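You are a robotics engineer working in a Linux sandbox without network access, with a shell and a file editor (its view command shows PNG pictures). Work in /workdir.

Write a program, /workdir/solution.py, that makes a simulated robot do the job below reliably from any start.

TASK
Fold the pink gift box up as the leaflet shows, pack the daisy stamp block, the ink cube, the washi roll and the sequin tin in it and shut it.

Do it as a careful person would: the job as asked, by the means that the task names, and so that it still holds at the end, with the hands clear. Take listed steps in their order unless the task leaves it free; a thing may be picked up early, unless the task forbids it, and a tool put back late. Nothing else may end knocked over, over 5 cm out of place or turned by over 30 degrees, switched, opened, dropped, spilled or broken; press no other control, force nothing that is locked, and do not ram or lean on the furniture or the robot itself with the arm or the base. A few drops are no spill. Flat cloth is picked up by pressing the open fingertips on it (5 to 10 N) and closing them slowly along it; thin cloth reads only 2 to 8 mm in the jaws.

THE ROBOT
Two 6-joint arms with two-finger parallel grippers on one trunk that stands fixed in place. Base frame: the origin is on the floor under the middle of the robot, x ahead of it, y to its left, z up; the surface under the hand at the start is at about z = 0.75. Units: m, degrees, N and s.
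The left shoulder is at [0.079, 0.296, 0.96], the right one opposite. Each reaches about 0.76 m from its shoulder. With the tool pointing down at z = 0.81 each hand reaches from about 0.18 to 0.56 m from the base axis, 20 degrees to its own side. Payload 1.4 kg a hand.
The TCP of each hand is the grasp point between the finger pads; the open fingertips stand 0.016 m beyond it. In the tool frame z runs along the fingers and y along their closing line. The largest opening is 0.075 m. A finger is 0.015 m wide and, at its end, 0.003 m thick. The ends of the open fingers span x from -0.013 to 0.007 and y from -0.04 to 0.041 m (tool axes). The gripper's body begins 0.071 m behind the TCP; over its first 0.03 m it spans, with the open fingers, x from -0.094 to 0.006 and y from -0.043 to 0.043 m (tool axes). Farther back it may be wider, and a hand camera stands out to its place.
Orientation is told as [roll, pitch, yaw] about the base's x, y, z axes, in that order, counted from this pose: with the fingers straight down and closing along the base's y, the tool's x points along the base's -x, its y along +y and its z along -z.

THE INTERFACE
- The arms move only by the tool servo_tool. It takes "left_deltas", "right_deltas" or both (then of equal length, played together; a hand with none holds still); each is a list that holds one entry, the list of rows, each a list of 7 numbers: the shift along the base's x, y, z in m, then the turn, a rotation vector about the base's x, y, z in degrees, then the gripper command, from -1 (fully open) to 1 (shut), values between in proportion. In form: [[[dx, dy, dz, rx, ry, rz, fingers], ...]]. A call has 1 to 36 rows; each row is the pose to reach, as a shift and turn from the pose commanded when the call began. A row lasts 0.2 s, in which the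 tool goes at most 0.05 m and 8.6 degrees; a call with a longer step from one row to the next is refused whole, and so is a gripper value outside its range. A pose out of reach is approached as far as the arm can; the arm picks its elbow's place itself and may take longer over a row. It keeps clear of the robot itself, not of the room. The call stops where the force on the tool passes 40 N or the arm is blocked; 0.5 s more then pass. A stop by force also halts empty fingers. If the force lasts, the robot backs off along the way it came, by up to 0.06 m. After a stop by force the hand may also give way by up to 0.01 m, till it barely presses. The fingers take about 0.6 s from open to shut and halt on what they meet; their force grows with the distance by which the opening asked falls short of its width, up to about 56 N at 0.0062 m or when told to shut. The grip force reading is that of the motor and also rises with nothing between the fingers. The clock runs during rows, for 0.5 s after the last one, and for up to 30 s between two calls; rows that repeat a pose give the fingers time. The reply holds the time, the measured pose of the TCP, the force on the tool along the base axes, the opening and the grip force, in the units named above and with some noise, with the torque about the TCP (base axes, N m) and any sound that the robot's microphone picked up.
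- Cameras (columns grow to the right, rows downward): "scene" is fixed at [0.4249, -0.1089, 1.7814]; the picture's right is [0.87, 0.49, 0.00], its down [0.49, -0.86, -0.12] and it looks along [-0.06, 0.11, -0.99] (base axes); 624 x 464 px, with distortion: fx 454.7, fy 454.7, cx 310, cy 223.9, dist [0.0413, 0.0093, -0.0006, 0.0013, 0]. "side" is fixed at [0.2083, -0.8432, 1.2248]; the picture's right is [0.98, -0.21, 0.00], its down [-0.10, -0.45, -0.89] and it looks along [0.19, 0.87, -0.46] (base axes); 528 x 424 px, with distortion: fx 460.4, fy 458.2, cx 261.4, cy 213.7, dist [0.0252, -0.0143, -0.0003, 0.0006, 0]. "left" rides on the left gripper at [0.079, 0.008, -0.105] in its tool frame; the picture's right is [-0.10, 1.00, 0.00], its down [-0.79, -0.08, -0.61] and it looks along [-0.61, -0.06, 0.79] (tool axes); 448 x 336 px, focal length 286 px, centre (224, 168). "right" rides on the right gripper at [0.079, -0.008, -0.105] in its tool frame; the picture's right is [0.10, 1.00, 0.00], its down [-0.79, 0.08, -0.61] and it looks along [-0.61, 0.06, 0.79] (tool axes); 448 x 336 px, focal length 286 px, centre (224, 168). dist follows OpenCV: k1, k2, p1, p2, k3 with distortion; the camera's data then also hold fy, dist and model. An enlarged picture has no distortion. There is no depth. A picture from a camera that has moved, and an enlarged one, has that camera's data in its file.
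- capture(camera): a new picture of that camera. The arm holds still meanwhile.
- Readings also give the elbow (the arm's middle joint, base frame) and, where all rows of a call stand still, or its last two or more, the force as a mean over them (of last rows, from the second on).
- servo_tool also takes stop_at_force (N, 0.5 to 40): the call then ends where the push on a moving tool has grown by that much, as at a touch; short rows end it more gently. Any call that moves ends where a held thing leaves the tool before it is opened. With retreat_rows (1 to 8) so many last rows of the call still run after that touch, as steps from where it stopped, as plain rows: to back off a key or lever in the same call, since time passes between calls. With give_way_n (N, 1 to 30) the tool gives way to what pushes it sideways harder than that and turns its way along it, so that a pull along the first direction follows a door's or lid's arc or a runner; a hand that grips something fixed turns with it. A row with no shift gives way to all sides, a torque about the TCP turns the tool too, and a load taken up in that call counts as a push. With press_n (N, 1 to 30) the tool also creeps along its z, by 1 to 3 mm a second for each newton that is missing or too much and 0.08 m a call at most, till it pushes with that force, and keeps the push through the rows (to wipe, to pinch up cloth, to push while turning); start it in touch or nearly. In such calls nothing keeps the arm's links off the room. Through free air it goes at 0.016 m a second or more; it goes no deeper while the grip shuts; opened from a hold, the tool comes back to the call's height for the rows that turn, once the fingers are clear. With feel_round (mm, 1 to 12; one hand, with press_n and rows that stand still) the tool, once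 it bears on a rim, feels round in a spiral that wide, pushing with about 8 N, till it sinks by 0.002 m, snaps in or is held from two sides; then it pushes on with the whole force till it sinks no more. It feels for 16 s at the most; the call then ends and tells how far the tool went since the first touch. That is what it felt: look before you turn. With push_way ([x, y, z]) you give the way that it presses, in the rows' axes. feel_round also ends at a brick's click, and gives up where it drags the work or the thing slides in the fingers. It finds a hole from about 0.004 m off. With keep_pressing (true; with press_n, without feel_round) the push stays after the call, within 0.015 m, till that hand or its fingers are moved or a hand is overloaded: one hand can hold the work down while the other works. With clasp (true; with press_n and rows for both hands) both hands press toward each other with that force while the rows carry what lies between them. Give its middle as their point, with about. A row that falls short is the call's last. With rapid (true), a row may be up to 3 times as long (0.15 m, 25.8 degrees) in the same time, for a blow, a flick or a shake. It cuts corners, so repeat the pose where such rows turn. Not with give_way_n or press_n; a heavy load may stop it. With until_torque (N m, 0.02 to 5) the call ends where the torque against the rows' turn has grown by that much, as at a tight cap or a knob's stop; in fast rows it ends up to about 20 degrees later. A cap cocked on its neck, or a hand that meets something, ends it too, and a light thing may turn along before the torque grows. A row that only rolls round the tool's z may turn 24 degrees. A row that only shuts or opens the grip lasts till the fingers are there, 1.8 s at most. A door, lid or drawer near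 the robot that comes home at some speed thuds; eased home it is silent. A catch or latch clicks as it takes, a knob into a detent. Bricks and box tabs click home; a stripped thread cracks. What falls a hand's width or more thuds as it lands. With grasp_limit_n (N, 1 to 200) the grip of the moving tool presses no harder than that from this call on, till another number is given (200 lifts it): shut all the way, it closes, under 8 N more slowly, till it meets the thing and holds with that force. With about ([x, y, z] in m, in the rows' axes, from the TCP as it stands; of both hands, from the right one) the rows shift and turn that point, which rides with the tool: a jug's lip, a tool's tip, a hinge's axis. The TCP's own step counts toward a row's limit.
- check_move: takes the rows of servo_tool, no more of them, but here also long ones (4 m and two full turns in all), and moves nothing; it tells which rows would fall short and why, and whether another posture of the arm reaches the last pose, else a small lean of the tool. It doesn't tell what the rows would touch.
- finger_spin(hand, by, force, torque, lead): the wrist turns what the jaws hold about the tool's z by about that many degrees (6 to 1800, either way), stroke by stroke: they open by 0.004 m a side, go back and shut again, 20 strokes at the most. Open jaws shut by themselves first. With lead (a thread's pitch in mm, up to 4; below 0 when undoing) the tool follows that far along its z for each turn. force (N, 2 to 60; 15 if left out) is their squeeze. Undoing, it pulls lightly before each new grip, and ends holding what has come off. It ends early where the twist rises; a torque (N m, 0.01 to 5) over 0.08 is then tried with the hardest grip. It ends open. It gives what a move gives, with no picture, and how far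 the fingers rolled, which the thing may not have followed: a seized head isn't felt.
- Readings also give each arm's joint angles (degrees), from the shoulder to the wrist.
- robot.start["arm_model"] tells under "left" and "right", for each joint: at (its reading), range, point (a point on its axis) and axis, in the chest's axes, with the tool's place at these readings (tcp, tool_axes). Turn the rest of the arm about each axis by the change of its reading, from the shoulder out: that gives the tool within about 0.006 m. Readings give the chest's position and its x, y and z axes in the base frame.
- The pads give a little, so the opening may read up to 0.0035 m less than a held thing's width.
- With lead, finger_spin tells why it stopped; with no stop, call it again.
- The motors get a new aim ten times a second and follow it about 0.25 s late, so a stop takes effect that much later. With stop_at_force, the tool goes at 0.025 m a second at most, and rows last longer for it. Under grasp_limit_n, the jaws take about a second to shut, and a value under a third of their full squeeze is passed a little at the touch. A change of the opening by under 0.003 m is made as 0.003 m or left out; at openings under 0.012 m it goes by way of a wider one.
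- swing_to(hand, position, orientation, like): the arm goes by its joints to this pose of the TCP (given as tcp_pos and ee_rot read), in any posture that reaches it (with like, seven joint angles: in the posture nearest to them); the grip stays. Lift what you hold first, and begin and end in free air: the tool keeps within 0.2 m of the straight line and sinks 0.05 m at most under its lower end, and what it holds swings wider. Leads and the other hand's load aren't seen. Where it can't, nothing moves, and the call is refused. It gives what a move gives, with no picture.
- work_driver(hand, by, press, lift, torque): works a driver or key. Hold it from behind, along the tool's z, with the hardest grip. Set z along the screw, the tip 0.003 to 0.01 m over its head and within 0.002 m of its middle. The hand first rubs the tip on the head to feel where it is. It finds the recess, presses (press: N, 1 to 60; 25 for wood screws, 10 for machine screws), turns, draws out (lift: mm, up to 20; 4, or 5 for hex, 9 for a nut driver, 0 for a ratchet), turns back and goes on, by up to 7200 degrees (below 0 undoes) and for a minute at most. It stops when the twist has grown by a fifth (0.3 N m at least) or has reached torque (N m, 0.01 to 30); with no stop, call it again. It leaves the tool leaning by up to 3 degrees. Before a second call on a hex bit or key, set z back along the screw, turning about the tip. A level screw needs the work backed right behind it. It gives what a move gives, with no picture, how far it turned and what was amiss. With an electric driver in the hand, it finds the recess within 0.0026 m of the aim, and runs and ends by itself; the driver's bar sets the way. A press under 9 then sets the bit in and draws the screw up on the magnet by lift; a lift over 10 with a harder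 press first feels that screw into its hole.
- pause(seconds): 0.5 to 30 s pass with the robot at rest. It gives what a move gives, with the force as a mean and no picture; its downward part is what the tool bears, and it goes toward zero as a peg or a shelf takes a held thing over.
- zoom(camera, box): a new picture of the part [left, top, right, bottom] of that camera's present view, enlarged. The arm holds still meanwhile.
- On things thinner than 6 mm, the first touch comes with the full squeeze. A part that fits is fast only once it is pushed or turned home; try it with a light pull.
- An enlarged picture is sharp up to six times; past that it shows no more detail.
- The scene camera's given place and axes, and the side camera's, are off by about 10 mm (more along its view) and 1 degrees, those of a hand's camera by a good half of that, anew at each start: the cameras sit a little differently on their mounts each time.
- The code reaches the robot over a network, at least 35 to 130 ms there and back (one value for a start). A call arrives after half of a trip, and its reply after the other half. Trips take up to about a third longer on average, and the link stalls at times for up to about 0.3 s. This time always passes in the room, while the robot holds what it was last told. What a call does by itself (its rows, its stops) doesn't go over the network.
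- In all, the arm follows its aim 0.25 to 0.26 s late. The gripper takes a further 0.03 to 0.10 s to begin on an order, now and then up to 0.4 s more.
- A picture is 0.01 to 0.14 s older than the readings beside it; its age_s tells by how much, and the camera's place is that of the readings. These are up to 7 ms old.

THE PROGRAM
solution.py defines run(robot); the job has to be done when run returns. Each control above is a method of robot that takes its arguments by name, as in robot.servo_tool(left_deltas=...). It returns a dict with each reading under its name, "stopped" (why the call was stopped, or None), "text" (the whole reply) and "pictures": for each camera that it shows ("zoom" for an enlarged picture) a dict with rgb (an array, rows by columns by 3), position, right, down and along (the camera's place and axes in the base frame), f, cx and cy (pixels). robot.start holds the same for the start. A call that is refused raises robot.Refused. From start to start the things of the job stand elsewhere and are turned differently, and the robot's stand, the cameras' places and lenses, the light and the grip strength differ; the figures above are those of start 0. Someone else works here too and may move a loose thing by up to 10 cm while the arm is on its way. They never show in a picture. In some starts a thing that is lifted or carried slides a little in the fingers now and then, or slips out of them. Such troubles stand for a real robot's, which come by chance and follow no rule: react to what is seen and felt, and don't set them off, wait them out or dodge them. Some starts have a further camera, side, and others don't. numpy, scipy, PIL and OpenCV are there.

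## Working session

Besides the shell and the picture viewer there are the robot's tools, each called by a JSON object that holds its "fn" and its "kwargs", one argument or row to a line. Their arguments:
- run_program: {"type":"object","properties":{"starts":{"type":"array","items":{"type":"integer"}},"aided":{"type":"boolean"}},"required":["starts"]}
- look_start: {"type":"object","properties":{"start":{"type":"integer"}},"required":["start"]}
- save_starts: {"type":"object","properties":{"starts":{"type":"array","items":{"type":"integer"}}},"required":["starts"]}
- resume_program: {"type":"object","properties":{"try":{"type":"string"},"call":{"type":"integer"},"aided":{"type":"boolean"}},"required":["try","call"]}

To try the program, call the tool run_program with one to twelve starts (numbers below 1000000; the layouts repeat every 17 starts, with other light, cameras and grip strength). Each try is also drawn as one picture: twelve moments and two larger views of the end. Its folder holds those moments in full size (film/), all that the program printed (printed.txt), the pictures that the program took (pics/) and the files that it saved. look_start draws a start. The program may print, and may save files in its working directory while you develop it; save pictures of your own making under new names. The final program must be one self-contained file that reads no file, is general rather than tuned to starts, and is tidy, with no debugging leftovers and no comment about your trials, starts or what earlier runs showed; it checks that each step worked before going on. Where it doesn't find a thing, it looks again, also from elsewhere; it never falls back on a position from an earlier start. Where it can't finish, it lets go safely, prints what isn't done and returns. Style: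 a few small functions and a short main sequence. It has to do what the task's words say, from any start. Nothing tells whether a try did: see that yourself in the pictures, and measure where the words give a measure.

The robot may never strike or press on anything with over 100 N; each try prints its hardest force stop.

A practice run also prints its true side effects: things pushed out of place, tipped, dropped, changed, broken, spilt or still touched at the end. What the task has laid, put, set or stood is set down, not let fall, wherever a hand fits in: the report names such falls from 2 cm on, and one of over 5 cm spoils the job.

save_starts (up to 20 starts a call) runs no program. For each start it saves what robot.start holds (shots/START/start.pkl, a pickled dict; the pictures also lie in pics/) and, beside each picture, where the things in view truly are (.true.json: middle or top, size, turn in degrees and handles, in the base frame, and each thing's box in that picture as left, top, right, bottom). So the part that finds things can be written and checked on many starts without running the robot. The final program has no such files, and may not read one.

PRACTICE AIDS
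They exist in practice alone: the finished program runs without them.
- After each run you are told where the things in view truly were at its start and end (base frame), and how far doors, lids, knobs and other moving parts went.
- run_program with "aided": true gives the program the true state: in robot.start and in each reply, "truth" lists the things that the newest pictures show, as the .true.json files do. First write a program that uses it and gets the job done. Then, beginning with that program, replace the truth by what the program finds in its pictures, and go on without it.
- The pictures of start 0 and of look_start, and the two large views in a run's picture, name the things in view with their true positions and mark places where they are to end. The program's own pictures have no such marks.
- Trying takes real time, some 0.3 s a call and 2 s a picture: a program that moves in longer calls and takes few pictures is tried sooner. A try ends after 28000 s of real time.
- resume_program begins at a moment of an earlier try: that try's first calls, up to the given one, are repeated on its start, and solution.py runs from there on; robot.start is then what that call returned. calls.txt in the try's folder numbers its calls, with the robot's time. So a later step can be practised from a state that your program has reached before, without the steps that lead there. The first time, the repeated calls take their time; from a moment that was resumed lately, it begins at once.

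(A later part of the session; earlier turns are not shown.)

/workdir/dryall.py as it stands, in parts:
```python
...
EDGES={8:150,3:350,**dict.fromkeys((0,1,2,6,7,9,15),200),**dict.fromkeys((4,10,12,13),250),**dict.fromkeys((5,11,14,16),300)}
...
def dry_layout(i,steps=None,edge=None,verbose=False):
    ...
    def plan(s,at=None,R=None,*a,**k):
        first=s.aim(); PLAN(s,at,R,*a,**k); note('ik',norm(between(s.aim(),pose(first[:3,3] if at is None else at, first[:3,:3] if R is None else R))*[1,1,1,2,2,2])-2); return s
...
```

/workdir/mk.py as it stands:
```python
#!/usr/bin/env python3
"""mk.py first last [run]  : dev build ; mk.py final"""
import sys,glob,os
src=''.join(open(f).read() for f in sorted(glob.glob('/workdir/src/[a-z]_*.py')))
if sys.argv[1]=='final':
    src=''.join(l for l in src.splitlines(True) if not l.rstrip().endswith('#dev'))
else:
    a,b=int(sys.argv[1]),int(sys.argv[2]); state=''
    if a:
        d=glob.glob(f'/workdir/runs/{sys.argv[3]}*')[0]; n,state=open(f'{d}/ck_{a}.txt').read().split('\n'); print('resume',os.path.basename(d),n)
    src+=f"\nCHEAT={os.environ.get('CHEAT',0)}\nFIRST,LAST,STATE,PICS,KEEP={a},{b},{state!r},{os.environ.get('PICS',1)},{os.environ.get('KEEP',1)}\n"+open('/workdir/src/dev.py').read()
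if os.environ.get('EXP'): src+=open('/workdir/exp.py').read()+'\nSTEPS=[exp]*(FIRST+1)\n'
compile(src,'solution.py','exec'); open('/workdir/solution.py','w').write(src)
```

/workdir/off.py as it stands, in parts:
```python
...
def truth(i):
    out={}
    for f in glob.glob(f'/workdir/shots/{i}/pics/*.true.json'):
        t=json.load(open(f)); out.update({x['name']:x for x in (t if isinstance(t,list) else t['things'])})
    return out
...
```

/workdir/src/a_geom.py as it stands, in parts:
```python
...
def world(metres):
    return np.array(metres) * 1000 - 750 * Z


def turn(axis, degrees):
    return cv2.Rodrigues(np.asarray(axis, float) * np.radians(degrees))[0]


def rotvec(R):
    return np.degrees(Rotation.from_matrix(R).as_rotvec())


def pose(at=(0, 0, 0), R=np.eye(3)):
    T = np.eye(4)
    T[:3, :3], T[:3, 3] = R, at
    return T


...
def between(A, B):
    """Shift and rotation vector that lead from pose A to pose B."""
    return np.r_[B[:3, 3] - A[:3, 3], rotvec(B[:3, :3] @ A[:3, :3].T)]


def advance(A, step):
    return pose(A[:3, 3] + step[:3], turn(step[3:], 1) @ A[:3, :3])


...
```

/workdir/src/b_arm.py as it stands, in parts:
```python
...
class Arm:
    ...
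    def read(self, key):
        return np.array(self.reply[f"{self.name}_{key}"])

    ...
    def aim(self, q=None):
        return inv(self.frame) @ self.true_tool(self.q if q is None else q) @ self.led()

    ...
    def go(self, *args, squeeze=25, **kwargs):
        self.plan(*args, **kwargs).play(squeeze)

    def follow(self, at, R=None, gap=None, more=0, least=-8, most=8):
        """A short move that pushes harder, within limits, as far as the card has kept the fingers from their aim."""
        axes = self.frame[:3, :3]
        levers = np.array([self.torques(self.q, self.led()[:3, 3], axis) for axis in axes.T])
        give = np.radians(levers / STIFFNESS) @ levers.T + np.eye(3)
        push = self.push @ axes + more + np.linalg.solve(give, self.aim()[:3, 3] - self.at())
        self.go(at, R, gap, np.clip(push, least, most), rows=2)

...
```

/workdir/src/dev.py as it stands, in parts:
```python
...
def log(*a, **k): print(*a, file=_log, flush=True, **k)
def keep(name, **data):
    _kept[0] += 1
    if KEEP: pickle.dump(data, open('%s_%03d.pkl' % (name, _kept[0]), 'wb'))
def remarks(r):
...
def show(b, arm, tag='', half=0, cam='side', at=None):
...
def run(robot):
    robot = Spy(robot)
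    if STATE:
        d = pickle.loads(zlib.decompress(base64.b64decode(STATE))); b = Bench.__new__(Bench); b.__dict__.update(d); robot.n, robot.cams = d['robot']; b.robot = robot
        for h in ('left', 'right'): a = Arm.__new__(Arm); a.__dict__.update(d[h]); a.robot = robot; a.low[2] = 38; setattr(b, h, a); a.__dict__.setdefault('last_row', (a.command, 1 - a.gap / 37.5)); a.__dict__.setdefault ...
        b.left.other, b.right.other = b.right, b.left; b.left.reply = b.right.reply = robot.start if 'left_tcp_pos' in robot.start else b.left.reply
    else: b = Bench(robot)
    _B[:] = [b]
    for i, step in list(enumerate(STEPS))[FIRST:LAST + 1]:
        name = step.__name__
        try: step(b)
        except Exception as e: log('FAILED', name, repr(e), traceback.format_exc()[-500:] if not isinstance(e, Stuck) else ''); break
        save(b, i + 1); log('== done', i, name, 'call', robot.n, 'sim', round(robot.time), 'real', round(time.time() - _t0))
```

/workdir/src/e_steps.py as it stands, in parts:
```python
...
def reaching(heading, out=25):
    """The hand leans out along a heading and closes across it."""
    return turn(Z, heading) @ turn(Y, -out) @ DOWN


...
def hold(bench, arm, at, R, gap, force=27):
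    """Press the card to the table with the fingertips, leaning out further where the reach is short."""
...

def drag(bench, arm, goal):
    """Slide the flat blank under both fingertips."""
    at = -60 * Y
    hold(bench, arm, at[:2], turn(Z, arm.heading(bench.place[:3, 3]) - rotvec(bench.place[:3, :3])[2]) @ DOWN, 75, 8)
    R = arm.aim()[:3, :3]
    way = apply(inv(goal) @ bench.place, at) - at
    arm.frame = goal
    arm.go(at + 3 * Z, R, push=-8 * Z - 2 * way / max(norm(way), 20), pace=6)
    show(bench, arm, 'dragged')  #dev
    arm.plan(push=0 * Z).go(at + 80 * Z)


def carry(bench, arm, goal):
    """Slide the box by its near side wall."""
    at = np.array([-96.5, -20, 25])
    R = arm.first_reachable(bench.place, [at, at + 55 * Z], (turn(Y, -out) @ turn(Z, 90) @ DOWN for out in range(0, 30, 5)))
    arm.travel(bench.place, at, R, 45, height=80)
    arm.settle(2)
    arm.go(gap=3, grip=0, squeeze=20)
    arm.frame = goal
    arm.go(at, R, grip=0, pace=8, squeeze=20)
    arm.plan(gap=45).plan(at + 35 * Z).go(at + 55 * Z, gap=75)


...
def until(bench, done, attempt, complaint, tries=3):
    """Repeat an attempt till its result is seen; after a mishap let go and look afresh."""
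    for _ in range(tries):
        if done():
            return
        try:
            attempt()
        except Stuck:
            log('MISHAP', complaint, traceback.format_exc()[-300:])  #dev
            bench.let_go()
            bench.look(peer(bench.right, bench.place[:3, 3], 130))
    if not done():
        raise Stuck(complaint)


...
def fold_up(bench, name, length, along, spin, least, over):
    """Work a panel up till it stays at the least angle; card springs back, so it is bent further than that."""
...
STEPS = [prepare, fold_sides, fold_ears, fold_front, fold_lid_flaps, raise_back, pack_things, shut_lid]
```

```bash
cd /workdir && python3 - <<'E'
import re
p='src/dev.py'; s=open(p).read()
s=s.replace("def keep(name, **data):","def keep(kind, **data):").replace("'%s_%03d.pkl' % (name, _kept[0])","'%s_%03d.pkl' % (kind, _kept[0])")
s=s.replace("traceback.format_exc()[-500:] if","re.sub(r'[ ~^]{6,}', ' ', traceback.format_exc())[-500:] if")
open(p,'w').write(s)
p='src/e_steps.py'; s=open(p).read()
a=s.index('def drag('); b=s.index('def carry(')
s=s[:a]+'''def drag(bench, arm, goal):
    """Slide and turn the flat blank under both fingertips."""
    heading = arm.heading(goal[:3, 3]) - rotvec(goal[:3, :3])[2]
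    hold(bench, arm, (0, -60), reaching(heading, 0), 75, 20)
    first = arm.aim()
    step = between(first, inv(bench.place) @ goal @ first)
    n = int(max(norm(step[:3]) / 12, abs(step[5]) / 5)) + 1
    for k in range(1, n + 3):
        T = advance(first, step * min(k / n, 1))
        arm.follow(T[:3, 3], T[:3, :3], least=(-10, -10, -20), most=(10, 10, -20))
        if k % 3 == 0 or k == n + 2: show(bench, arm, 'drag %d/%d %s' % (k, n, (arm.push @ arm.frame[:3, :3]).round()))  #dev
    arm.plan(push=0 * Z).go(T[:3, 3] + 80 * Z)


'''+s[b:]
s=s.replace("log('MISHAP', complaint, traceback.format_exc()[-300:])","log('MISHAP', complaint, '|', traceback.format_exc().splitlines()[-1], re.findall(r', in (\\w+)', traceback.format_exc()))")
open(p,'w').write(s)
E
CHEAT=1 PICS=0 ./mk.py 0 1
```

```text
(no output)
```

{"fn": "run_program", "kwargs": {
  "starts": [4,1,3],
  "aided": true
}}

```text
start 4: the program ran to its end; ended at 253 s after 146 calls; force stops 0; side effects: none; picture: runs/082_start4/film.png
truly, at the start (base frame, m): pink gift box middle [0.431, -0.19, 0.751], turned 141.0 degrees; daisy stamp block middle [0.361, 0.151, 0.768], turned 20.0 degrees; pink gift box inside top [0.43, -0.191, 0.753], turned 141.0 degrees; ink cube middle [0.438, 0.173, 0.768], turned 10.0 degrees; washi roll middle [0.386, 0.065, 0.768], turned -164.0 degrees; sequin tin middle [0.463, 0.087, 0.767], turned 26.0 degrees; order board middle [0.412, 0.119, 0.754], turned 16.0 degrees; pink gift box right side middle [0.338, -0.113, 0.751], turned to 0.0 degrees (shut 90.0, open 0.0); pink gift box right back ear middle [0.268, -0.198, 0.751], turned to 0.0 degrees (shut 90.0, open 0.0); pink gift box right front ear middle [0.41, -0.026, 0.751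], turned to -0.0 degrees (shut 90.0, open 0.0); pink gift box back wall middle [0.361, -0.275, 0.751], turned to -0.0 degrees (shut 90.0, open 0.0); pink gift box right lid wing middle [0.206, -0.289, 0.751], turned to 0.0 degrees (shut 90.0, open 0.0); pink gift box front wall middle [0.502, -0.104, 0.751], turned to -0.0 degrees (shut 90.0, open 0.0); pink gift box lid middle [0.294, -0.357, 0.751], turned to -0.0 degrees (shut 90.0, open 0.0); pink gift box wall top middle [0.519, -0.083, 0.751], turned to -0.0 degrees (shut 90.0, open 0.0); pink gift box inner wall middle [0.536, -0.062, 0.751], turned to -0.0 degrees (shut 90.0, open 0.0)
truly, at the end (base frame, m): pink gift box middle [0.437, -0.235, 0.752], turned 149.0 degrees; daisy stamp block middle [0.361, 0.151, 0.768], turned 20.0 degrees; pink gift box inside top [0.437, -0.236, 0.753], turned 149.0 degrees; ink cube middle [0.438, 0.173, 0.768], turned 10.0 degrees; washi roll middle [0.386, 0.065, 0.768], turned -164.0 degrees; sequin tin middle [0.463, 0.087, 0.767], turned 26.0 degrees; pink gift box right back ear middle [0.277, -0.267, 0.752], turned to 0.1 degrees (shut 90.0, open 0.0); pink gift box right side middle [0.334, -0.172, 0.752], turned to 0.1 degrees (shut 90.0, open 0.0); pink gift box back wall middle [0.38, -0.329, 0.751], turned to -0.0 degrees (shut 90.0, open 0.0); pink gift box right lid wing middle [0.23, -0.366, 0.752], turned to 0.1 degrees (shut 90.0, open 0.0); pink gift box lid middle [0.326, -0.42, 0.751], turned to 0.0 degrees (shut 90.0, open 0.0); pink gift box right front ear middle [0.392, -0.076, 0.752], turned to 0.0 degrees (shut 90.0, open 0.0); pink gift box front wall middle [0.495, -0.14, 0.752], turned to 0.0 degrees (shut 90.0, open 0.0); pink gift box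 left back ear middle [0.484, -0.391, 0.752], turned to 0.1 degrees (shut 90.0, open 0.0); pink gift box left side middle [0.541, -0.297, 0.752], turned to 0.2 degrees (shut 90.0, open 0.0); pink gift box wall top middle [0.509, -0.116, 0.752], turned to 0.0 degrees (shut 90.0, open 0.0)
truly, parts that move: pink gift box right side turns from 90 (shut) to 0 (open) degrees: 0 at the start, 0 to 0.1 on the way, 0.1 at the end; pink gift box right back ear turns from 90 (shut) to 0 (open) degrees: 0 at the start, 0 to 0.1 on the way, 0.1 at the end; pink gift box right front ear turns from 90 (shut) to 0 (open) degrees: -0 at the start, -0 to -0 on the way, 0 at the end; pink gift box back wall turns from 90 (shut) to 0 (open) degrees: -0 at the start, -0 to -0 on the way, -0 at the end; pink gift box right lid wing turns from 90 (shut) to 0 (open) degrees: 0 at the start, 0 to 0.1 on the way, 0.1 at the end; pink gift box front wall turns from 90 (shut) to 0 (open) degrees: -0 at the start, -0 to -0 on the way, 0 at the end; pink gift box lid turns from 90 (shut) to 0 (open) degrees: -0 at the start, -0 to -0 on the way, 0 at the end; pink gift box wall top turns from 90 (shut) to 0 (open) degrees: -0 at the start, -0 to -0 on the way, 0 at the end

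start 1: the program ran to its end; ended at 209 s after 114 calls; force stops 0; side effects: none; picture: runs/082_start1/film.png
truly, at the start (base frame, m): pink gift box middle [0.393, -0.133, 0.751], turned -165.0 degrees; daisy stamp block middle [0.547, 0.223, 0.768], turned -144.0 degrees; pink gift box inside top [0.393, -0.135, 0.753], turned -165.0 degrees; ink cube middle [0.478, 0.181, 0.768], turned -154.0 degrees; washi roll middle [0.5, 0.299, 0.768], turned 32.0 degrees; sequin tin middle [0.431, 0.257, 0.767], turned -138.0 degrees; pink gift box right front ear middle [0.247, -0.055, 0.751], turned to -0.0 degrees (shut 90.0, open 0.0); pink gift box right side middle [0.276, -0.164, 0.751], turned to 0.0 degrees (shut 90.0, open 0.0); pink gift box front wall middle [0.364, -0.026, 0.751], turned to -0.0 degrees (shut 90.0, open 0.0); pink gift box wall top middle [0.357, 0.0, 0.751], turned to -0.0 degrees (shut 90.0, open 0.0); pink gift box inner wall middle [0.35, 0.026, 0.751], turned to 0.0 degrees (shut 90.0, open 0.0); order board middle [0.489, 0.24, 0.754], turned -148.0 degrees; pink gift box right back ear middle [0.304, -0.271, 0.751], turned to 0.0 degrees (shut 90.0, open 0.0); pink gift box left front ear middle [0.48, 0.006, 0.751], turned to -0.0 degrees (shut 90.0, open 0.0); pink gift box back wall middle [0.421, -0.24, 0.751], turned to -0.0 degrees (shut 90.0, open 0.0); pink gift box left side middle [0.509, -0.102, 0.751], turned to 0.0 degrees (shut 90.0, open 0.0)
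truly, at the end (base frame, m): pink gift box middle [0.38, -0.219, 0.752], turned -171.0 degrees; daisy stamp block middle [0.547, 0.223, 0.768], turned -144.0 degrees; pink gift box inside top [0.38, -0.221, 0.753], turned -171.0 degrees; ink cube middle [0.478, 0.181, 0.768], turned -154.0 degrees; washi roll middle [0.5, 0.299, 0.768], turned 32.0 degrees; sequin tin middle [0.431, 0.257, 0.767], turned -138.0 degrees; pink gift box back wall middle [0.396, -0.329, 0.751], turned to -0.0 degrees (shut 90.0, open 0.0); pink gift box right back ear middle [0.277, -0.346, 0.752], turned to 0.0 degrees (shut 90.0, open 0.0); pink gift box right side middle [0.26, -0.237, 0.752], turned to 0.1 degrees (shut 90.0, open 0.0); pink gift box left back ear middle [0.515, -0.31, 0.752], turned to 0.0 degrees (shut 90.0, open 0.0); pink gift box left side middle [0.499, -0.201, 0.752], turned to 0.1 degrees (shut 90.0, open 0.0); pink gift box lid middle [0.412, -0.433, 0.751], turned to 0.0 degrees (shut 90.0, open 0.0); pink gift box front wall middle [0.363, -0.11, 0.752], turned to 0.0 degrees (shut 90.0, open 0.0); pink gift box right lid wing middle [0.303, -0.453, 0.752], turned to 0.0 degrees (shut 90.0, open 0.0); pink gift box wall top middle [0.359, -0.083, 0.752], turned to -0.0 degrees (shut 90.0, open 0.0); pink gift box left lid wing middle [0.522, -0.42, 0.752], turned to 0.0 degrees (shut 90.0, open 0.0)
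truly, parts that move: pink gift box right front ear turns from 90 (shut) to 0 (open) degrees: -0 at the start, -0 to -0 on the way, -0 at the end; pink gift box right side turns from 90 (shut) to 0 (open) degrees: 0 at the start, 0 to 0.1 on the way, 0.1 at the end; pink gift box front wall turns from 90 (shut) to 0 (open) degrees: -0 at the start, -0 to 0.1 on the way, 0 at the end; pink gift box wall top turns from 90 (shut) to 0 (open) degrees: -0 at the start, -0 to -0 on the way, -0 at the end; pink gift box inner wall turns from 90 (shut) to 0 (open) degrees: 0 at the start, 0 to 0 on the way, 0 at the end; pink gift box right back ear turns from 90 (shut) to 0 (open) degrees: 0 at the start, 0 to 0 on the way, 0 at the end; pink gift box left front ear turns from 90 (shut) to 0 (open) degrees: -0 at the start, -0 to -0 on the way, -0 at the end; pink gift box back wall turns from 90 (shut) to 0 (open) degrees: -0 at the start, -0 to -0 on the way, -0 at the end

start 3: the program ran to its end; ended at 256 s after 137 calls; force stops 0; side effects: none; picture: runs/082_start3/film.png
truly, at the start (base frame, m): pink gift box middle [0.552, -0.21, 0.751], turned 159.0 degrees; daisy stamp block middle [0.492, 0.154, 0.768], turned -45.0 degrees; pink gift box inside top [0.551, -0.212, 0.753], turned 159.0 degrees; ink cube middle [0.544, 0.093, 0.768], turned -55.0 degrees; washi roll middle [0.424, 0.095, 0.768], turned 131.0 degrees; sequin tin middle [0.476, 0.034, 0.767], turned -39.0 degrees; order board middle [0.484, 0.094, 0.754], turned -49.0 degrees; pink gift box right back ear middle [0.4, -0.27, 0.751], turned to 0.0 degrees (shut 90.0, open 0.0); pink gift box right side middle [0.439, -0.167, 0.751], turned to 0.0 degrees (shut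 90.0, open 0.0); pink gift box right front ear middle [0.479, -0.062, 0.751], turned to -0.0 degrees (shut 90.0, open 0.0); pink gift box right lid wing middle [0.37, -0.375, 0.751], turned to 0.0 degrees (shut 90.0, open 0.0); pink gift box back wall middle [0.512, -0.313, 0.751], turned to -0.0 degrees (shut 90.0, open 0.0); pink gift box lid middle [0.475, -0.412, 0.751], turned to 0.0 degrees (shut 90.0, open 0.0); pink gift box front wall middle [0.591, -0.106, 0.751], turned to -0.0 degrees (shut 90.0, open 0.0); pink gift box wall top middle [0.601, -0.081, 0.751], turned to -0.0 degrees (shut 90.0, open 0.0); pink gift box inner wall middle [0.611, -0.056, 0.751], turned to 0.0 degrees (shut 90.0, open 0.0)
truly, at the end (base frame, m): pink gift box middle [0.467, -0.225, 0.752], turned 159.0 degrees; daisy stamp block middle [0.49, 0.157, 0.768], turned -49.0 degrees; pink gift box inside top [0.467, -0.226, 0.753], turned 159.0 degrees; ink cube middle [0.539, 0.094, 0.768], turned -58.0 degrees; washi roll middle [0.419, 0.102, 0.768], turned 128.0 degrees; sequin tin middle [0.468, 0.039, 0.767], turned -42.0 degrees; pink gift box right side middle [0.354, -0.182, 0.752], turned to 0.1 degrees (shut 90.0, open 0.0); pink gift box right back ear middle [0.316, -0.285, 0.752], turned to 0.1 degrees (shut 90.0, open 0.0); pink gift box back wall middle [0.428, -0.328, 0.751], turned to -0.0 degrees (shut 90.0, open 0.0); pink gift box right lid wing middle [0.286, -0.391, 0.752], turned to 0.0 degrees (shut 90.0, open 0.0); pink gift box right front ear middle [0.394, -0.077, 0.752], turned to 0.0 degrees (shut 90.0, open 0.0); pink gift box lid middle [0.391, -0.427, 0.751], turned to 0.0 degrees (shut 90.0, open 0.0); pink gift box front wall middle [0.506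, -0.121, 0.752], turned to 0.0 degrees (shut 90.0, open 0.0); pink gift box wall top middle [0.516, -0.096, 0.752], turned to 0.1 degrees (shut 90.0, open 0.0); pink gift box left side middle [0.58, -0.268, 0.752], turned to 0.0 degrees (shut 90.0, open 0.0); pink gift box left back ear middle [0.541, -0.371, 0.752], turned to 0.0 degrees (shut 90.0, open 0.0)
truly, parts that move: pink gift box right back ear turns from 90 (shut) to 0 (open) degrees: 0 at the start, 0 to 0.1 on the way, 0.1 at the end; pink gift box right side turns from 90 (shut) to 0 (open) degrees: 0 at the start, 0 to 0.1 on the way, 0.1 at the end; pink gift box right front ear turns from 90 (shut) to 0 (open) degrees: -0 at the start, -0 to -0 on the way, 0 at the end; pink gift box right lid wing turns from 90 (shut) to 0 (open) degrees: 0 at the start, 0 to 0 on the way, 0 at the end; pink gift box back wall turns from 90 (shut) to 0 (open) degrees: -0 at the start, -0 to -0 on the way, -0 at the end; pink gift box lid turns from 90 (shut) to 0 (open) degrees: 0 at the start, 0 to 0 on the way, 0 at the end; pink gift box front wall turns from 90 (shut) to 0 (open) degrees: -0 at the start, -0 to 0.1 on the way, 0 at the end; pink gift box wall top turns from 90 (shut) to 0 (open) degrees: -0 at the start, -0 to 0.1 on the way, 0.1 at the end
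```

```bash
cd /workdir && for d in runs/082_start4 runs/082_start3; do echo $d; sed -n '8,40p' $d/log.txt | cut -c1-160; done; grep -n "" runs/082_start4/rows.txt | sed -n '/^[0-9]*:4[6-9] right/,+5p;/^[0-9]*:5[0-3] right/,+5p' | cut -c1-200
```

```text
runs/082_start4
goal 385 -220 -4
hold r [ -4 -60   7] e [-2 -1  3] F [ 1 -2 27] Ty0.1 o75/0 box [0 0 0 0 0] 
drag 3/8 [  3.  -1. -20.] r [ -8 -65   8] e [-17   8   4] F [-8  4 22] Ty-0.5 o74/0 box [1 0 0 0 0] 
drag 6/8 [  8.  -5. -20.] r [ 23 -83   7] e [1 5 3] F [-8  5 22] Ty0.8 o75/1 box [ 22 -17   0   5   0] 
drag 9/8 [  6.  -7. -20.] r [ 46 -89   8] e [16  9  4] F [-4  7 20] Ty0.7 o75/0 box [ 35 -27   0   7   0] 
drag 10/8 [  4.  -8. -20.] r [ 47 -89   8] e [18 10  4] F [-2  7 22] Ty0.7 o75/0 box [ 35 -27   0   7   0] 
  look#1 [ 394. -212.] -6.0 sc -101 off [ 34 -11   1 -26   0] 
WRONG place
MISHAP the box could not be slid into reach | <run_path>.Stuck: the box is not seen as it should be ['until', 'slide', 'look']
  look#2 [ 426. -226.] -31.6 sc 541 off [ 0  0  1 -1  0] 
hold r [ -3 -62   7] e [-3 -1  3] F [-1 -2 26] Ty0.2 o75/0 box [ 0  0  0 -1  0] 
drag 3/6 [  1.  -1. -20.] r [ -9 -62   7] e [-3  3  3] F [-2  3 21] Ty0.1 o75/0 box [ 0  0  0 -1  0] 
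drag 6/6 [  2.  -3. -20.] r [ -5 -61   7] e [ 6 10  3] F [-2  5 21] Ty0.2 o75/0 box [ 1  0  0 -1  0] 
drag 8/6 [  1.  -6. -20.] r [ -3 -59   7] e [ 8 12  3] F [-1  6 21] Ty0.4 o75/0 box [ 1  0  0 -1  0] 
  look#3 [ 392. -213.] -5.1 sc -102 off [ 35 -10   0 -27   0] 
WRONG place
MISHAP the box could not be slid into reach | <run_path>.Stuck: the box is not seen as it should be ['until', 'slide', 'look']
  look#4 [ 426. -226.] -31.3 sc 540 off [ 0  0  0 -1  0] 
hold r [ -4 -61   7] e [-3 -1  3] F [-1 -3 26] Ty0.2 o75/0 box [ 0  0  0 -1  0] 
drag 3/6 [  1.  -1. -20.] r [ -6 -60   6] e [1 5 2] F [-2  2 21] Ty0.0 o75/0 box [ 0  0  0 -1  0] 
drag 6/6 [ -0.  -4. -20.] r [  1 -57   6] e [13 14  3] F [ 1  4 21] Ty0.4 o75/0 box [0 0 0 0 0] 
drag 8/6 [ -2.  -7. -20.] r [  2 -57   6] e [13 14  2] F [ 4  7 20] Ty0.3 o75/0 box [0 0 0 0 0] 
  look#5 [ 392. -213.] -5.4 sc -104 off [ 34 -11   1 -26   0] 
WRONG place
MISHAP the box could not be slid into reach | <run_path>.Stuck: the box is not seen as it should be ['until', 'slide', 'look']
  look#6 [ 425. -227.] -31.1 sc 540 off [1 0 1 0 0] 
hold r [ -2 -61   7] e [-3 -1  3] F [ 0 -1 28] Ty0.2 o75/0 box [1 0 0 0 0] 
drag 3/6 [  1.  -1. -20.] r [ -5 -61   6] e [-1  4  3] F [-1  2 22] Ty0.1 o75/0 box [1 0 0 0 0] 
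drag 6/6 [  0.  -3. -20.] r [  1 -57   7] e [10 11  3] F [ 0  4 21] Ty0.3 o75/0 box [1 0 0 0 0] 
drag 8/6 [ -2.  -5. -20.] r [  2 -57   6] e [12 11  2] F [ 3  5 20] Ty0.4 o75/0 box [1 0 0 0 0] 
  look#7 [ 392. -213.] -5.0 sc -104 off [ 34 -11   1 -26   0] 
WRONG place
MISHAP the box could not be slid into reach | <run_path>.Stuck: the box is not seen as it should be ['until', 'slide', 'look']
runs/082_start3
goal 457 -225 -4
hold r [ -2 -59   2] e [-2  0 -1] F [ 3  0 24] Ty0.3 o75/0 box [0 0 0 0 0] 
drag 3/7 [ -2.  -2. -20.] r [ -5 -62   4] e [24 15  0] F [ 5  4 17] Ty0.0 o75/0 box [0 0 0 0 0] 
drag 6/7 [ -7.  -5. -20.] r [ -77 -103    3] e [-18  -8   0] F [ 8  3 19] Ty-0.0 o75/0 box [-72 -42   0  -1   0] 
drag 9/7 [ -2.  -3. -20.] r [ -82 -107    4] e [-13  -6   0] F [ 3  2 19] Ty0.1 o75/0 box [-76 -44   0   0   0] 
  look#1 [ 453. -231.] -6.9 sc -88 off [ 13   4   1 -14   0] 
WRONG place
MISHAP the box could not be slid into reach | <run_path>.Stuck: the box is not seen as it should be ['until', 'slide', 'look']
  look#2 [ 467. -228.] -21.5 sc 395 off [-1  0  1  0  0] 
hold r [ -2 -61   2] e [-2  0 -1] F [ 2  0 24] Ty0.2 o75/0 box [-1  0  0  0  0] 
drag 3/4 [  1.  -0. -20.] r [ -4 -60   4] e [-9 -1  0] F [-3  0 22] Ty-0.1 o75/0 box [-1  0  0  0  0] 
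drag 6/4 [  5.   0. -20.] r [ -9 -65   4] e [-17  -6   1] F [-7 -1 23] Ty-0.0 o75/0 box [-1  0  0  0  0] 
  look#3 [ 458. -226.] -9.1 sc -91 off [ 10  -1   1 -12   0] 
WRONG place
MISHAP the box could not be slid into reach | <run_path>.Stuck: the box is not seen as it should be ['until', 'slide', 'look']
  look#4 [ 468. -228.] -21.3 sc 408 off [0 0 1 0 0] 
hold r [ -2 -61   2] e [-2  0 -1] F [ 3 -1 24] Ty0.3 o75/0 box [0 0 0 0 0] 
drag 3/4 [  1.  -1. -20.] r [ -6 -61   3] e [-11  -1   0] F [-3  1 22] Ty-0.1 o75/0 box [0 0 0 0 0] 
drag 6/4 [  6.   0. -20.] r [-12 -65   4] e [-18  -6   1] F [-8 -1 22] Ty-0.0 o75/0 box [0 0 0 0 0] 
  look#5 [ 453. -229.] -6.0 sc -78 off [ 16   1   1 -15   0] 
WRONG place
MISHAP the box could not be slid into reach | <run_path>.Stuck: the box is not seen as it should be ['until', 'slide', 'look']
  look#6 [ 468. -229.] -21.1 sc 413 off [0 0 1 0 0] 
hold r [  0 -61   3] e [-1  0  0] F [ 3  0 24] Ty0.3 o75/0 box [0 0 0 0 0] 
drag 3/4 [  1.  -0. -20.] r [ -3 -60   4] e [-8 -1  0] F [-3  0 21] Ty-0.1 o75/0 box [0 0 0 0 0] 
drag 6/4 [  5.   0. -20.] r [ -8 -63   4] e [-15  -5   1] F [-5 -2 22] Ty0.0 o75/0 box [0 0 0 0 0] 
  look#7 [ 457. -227.] -10.1 sc -91 off [ 12   0   1 -11   0] 
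WRONG place
MISHAP the box could not be slid into reach | <run_path>.Stuck: the box is not seen as it should be ['until', 'slide', 'look']
  look#8 [ 469. -229.] -20.9 sc 414 off [0 0 1 0 0] 
hold r [ -2 -61   3] e [-2  0  0] F [ 2  0 23] Ty0.2 o75/0 box [0 0 0 0 0] 
drag 3/4 [  1.  -0. -20.] r [ -6 -61   4] e [-10  -1   1] F [-3  0 22] Ty-0.1 o75/0 box [0 0 0 0 0] 
drag 6/4 [  5.   0. -20.] r [-11 -65   4] e [-16  -6   1] F [-6  0 23] Ty0.0 o75/0 box [0 0 0 0 0] 
487:46 right 115.0 None 
488: [[  8.4  -7.4   4.1   0.5  -0.7   3.2  -1. ]
489: [  7.6 -10.4   5.1   0.8  -0.3   5.4  -1. ]] 
490: [0.3949, -0.2386, 0.7701] [-2.3, 4.8, -28.0] [5.9, 41.9, 0.0, 98.7, 44.7, 89.2, 33.8] [-3.1, 1.8, 24.2]
491:47 right 116.0 None 
492: [[ 1.5 -4.5 -0.  -0.1 -0.3  2.2 -1. ]
495:48 right 116.9 None 
496: [[  3.   -7.9  -0.1  -0.9  -0.6   2.3  -1. ]
497: [  6.  -15.8   0.   -1.9  -1.    4.6  -1. ]] 
498: [0.3897, -0.2399, 0.7714] [-0.1, 6.6, -18.1] [6.0, 42.2, 0.0, 98.2, 45.7, 87.3, 23.9] [-3.6, 7.6, 22.5]
499:49 right 118.1 None 
500: [[  2.7  -7.3   0.2  -1.1  -0.5   1.5  -1. ]
504:50 right 119.2 None 
505: [[  2.6  -6.4   0.6  -1.   -0.3   1.5  -1. ]
506: [  5.  -12.6   1.3  -1.9  -0.6   3.   -1. ]
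507: [  7.1 -18.8   2.4  -2.9  -0.9   4.5  -1. ]] 
508: [0.3963, -0.2661, 0.7698] [-1.0, 4.7, -6.9] [4.3, 42.4, 0.0, 97.7, 44.8, 90.0, 11.2] [-5.0, 9.5, 23.6]
509:51 right 120.2 None 
513:52 right 121.2 None 
514: [[-3.3 -3.8  1.8 -0.1  0.7  2.2 -1. ]
515: [-1.2 -7.4  6.  -0.3  0.6  4.4 -1. ]] 
516: [0.4069, -0.2834, 0.7695] [-0.5, 1.5, 2.6] [2.9, 41.4, 0.0, 98.8, 41.4, 90.5, 0.3] [-1.2, 8.5, 21.2]
517:53 right 122.1 None 
518: [[-1.7 -3.   2.2  0.   0.7  2.2 -1. ]
```

```bash
cd /workdir && nproc && timeout 550 python3 - <<'E'
exec(open('/workdir/dryall.py').read())
import multiprocessing as mp, io, contextlib
def job(a):
    yaw,x,y=a
    def near(b):
        b.place=pose((x,y,0),turn(Z,yaw)); b.edge=999; b.board=np.array([[2000,0.]])
        fold_up(b,"near side",48,-30,90,84.5,155); carry(b,b.right,b.place)
    STEPS[1:]=[near]
    f=io.StringIO()
    with contextlib.redirect_stdout(f): dry_layout(9)
    L=[l.split() for l in f.getvalue().splitlines()[1:]]
    return ','.join((l[0].split('/')[-1][0]+l[-2][0]+l[-1]) for l in L) or '.'
xs=(340,370,400,430,460,490)
cases=[(yaw,x,y) for yaw in (-40,-20,0,18) for y in (-100,-160,-220,-290) for x in xs]
with mp.Pool(4) as p: r=p.map(job,cases)
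print(xs)
for k in range(0,len(cases),len(xs)): print(cases[k][0],cases[k][2],*['%-22s'%s for s in r[k:k+len(xs)]])
for i in range(17):
    t=truth(i)['pink gift box']; print(i,EDGES[i],world(t['centre'])[:2],(t['yaw'])%360-180,end=' | ')
E
```

```text
2
(340, 370, 400, 430, 460, 490)
-40 -100 sp10                   .                      .                      .                      .                      si3,li3               
-40 -160 sp6                    .                      .                      .                      .                      si1,li1               
-40 -220 sp7                    .                      .                      .                      .                      si1,li2               
-40 -290 sp9                    .                      .                      .                      .                      si5,li5               
-20 -100 sp3,lp3                .                      .                      .                      si7,li6                si12,nu1              
-20 -160 sp3,lp3                .                      .                      .                      si4,li4                si12,li12             
-20 -220 sp4,lp4                .                      .                      .                      si3,li3                si11,li11             
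-20 -290 sp9,lp5                .                      .                      .                      si4,li4                si12,li12             
0 -100 sp7,lp2                .                      .                      si8,li7                si9,nu1                si10,nu1              
0 -160 sp9,lp3                .                      .                      si3,li3                si11,li10              si5,nu1               
0 -220 sp14,lp4               .                      .                      .                      si8,li8                si9,nu1               
0 -290 sp22,lp5               .                      .                      .                      si6,li6                si11,nu1              
18 -100 sp19,lp5               .                      si4,li4                si11,li11              si4,nu1                si12,nu1              
18 -160 sp23,lp6               .                      .                      si5,li5                si9,nu1                si5,nu1               
18 -220 sp30,lp7               sp3                    .                      .                      si7,li7                si12,nu1              
18 -290 sp36,lp8               sp8                    .                      .                      si3,li3                si11,li11             
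0 200 [388. -90.] -20.0 | 1 200 [ 393. -133.] 15.0 | 2 200 [389. -90.] -31.0 | 3 350 [ 552. -210.] -21.0 | 4 250 [ 431. -190.] -39.0 | 5 300 [ 486. -206.] -9.0 | 6 200 [ 411. -119.] 9.0 | 7 200 [ 435. -116.] -8.0 | 8 150 [ 367. -228.] -1.0 | 9 200 [ 398. -153.] 3.0 | 10 250 [ 477. -131.] -4.0 | 11 300 [ 488. -300.] -12.0 | 12 250 [ 429. -187.] 10.0 | 13 250 [449. -85.] -12.0 | 14 300 [ 510. -159.] -14.0 | 15 200 [ 419. -158.] -14.0 | 16 300 [ 498. -231.] -8.0 | 
```

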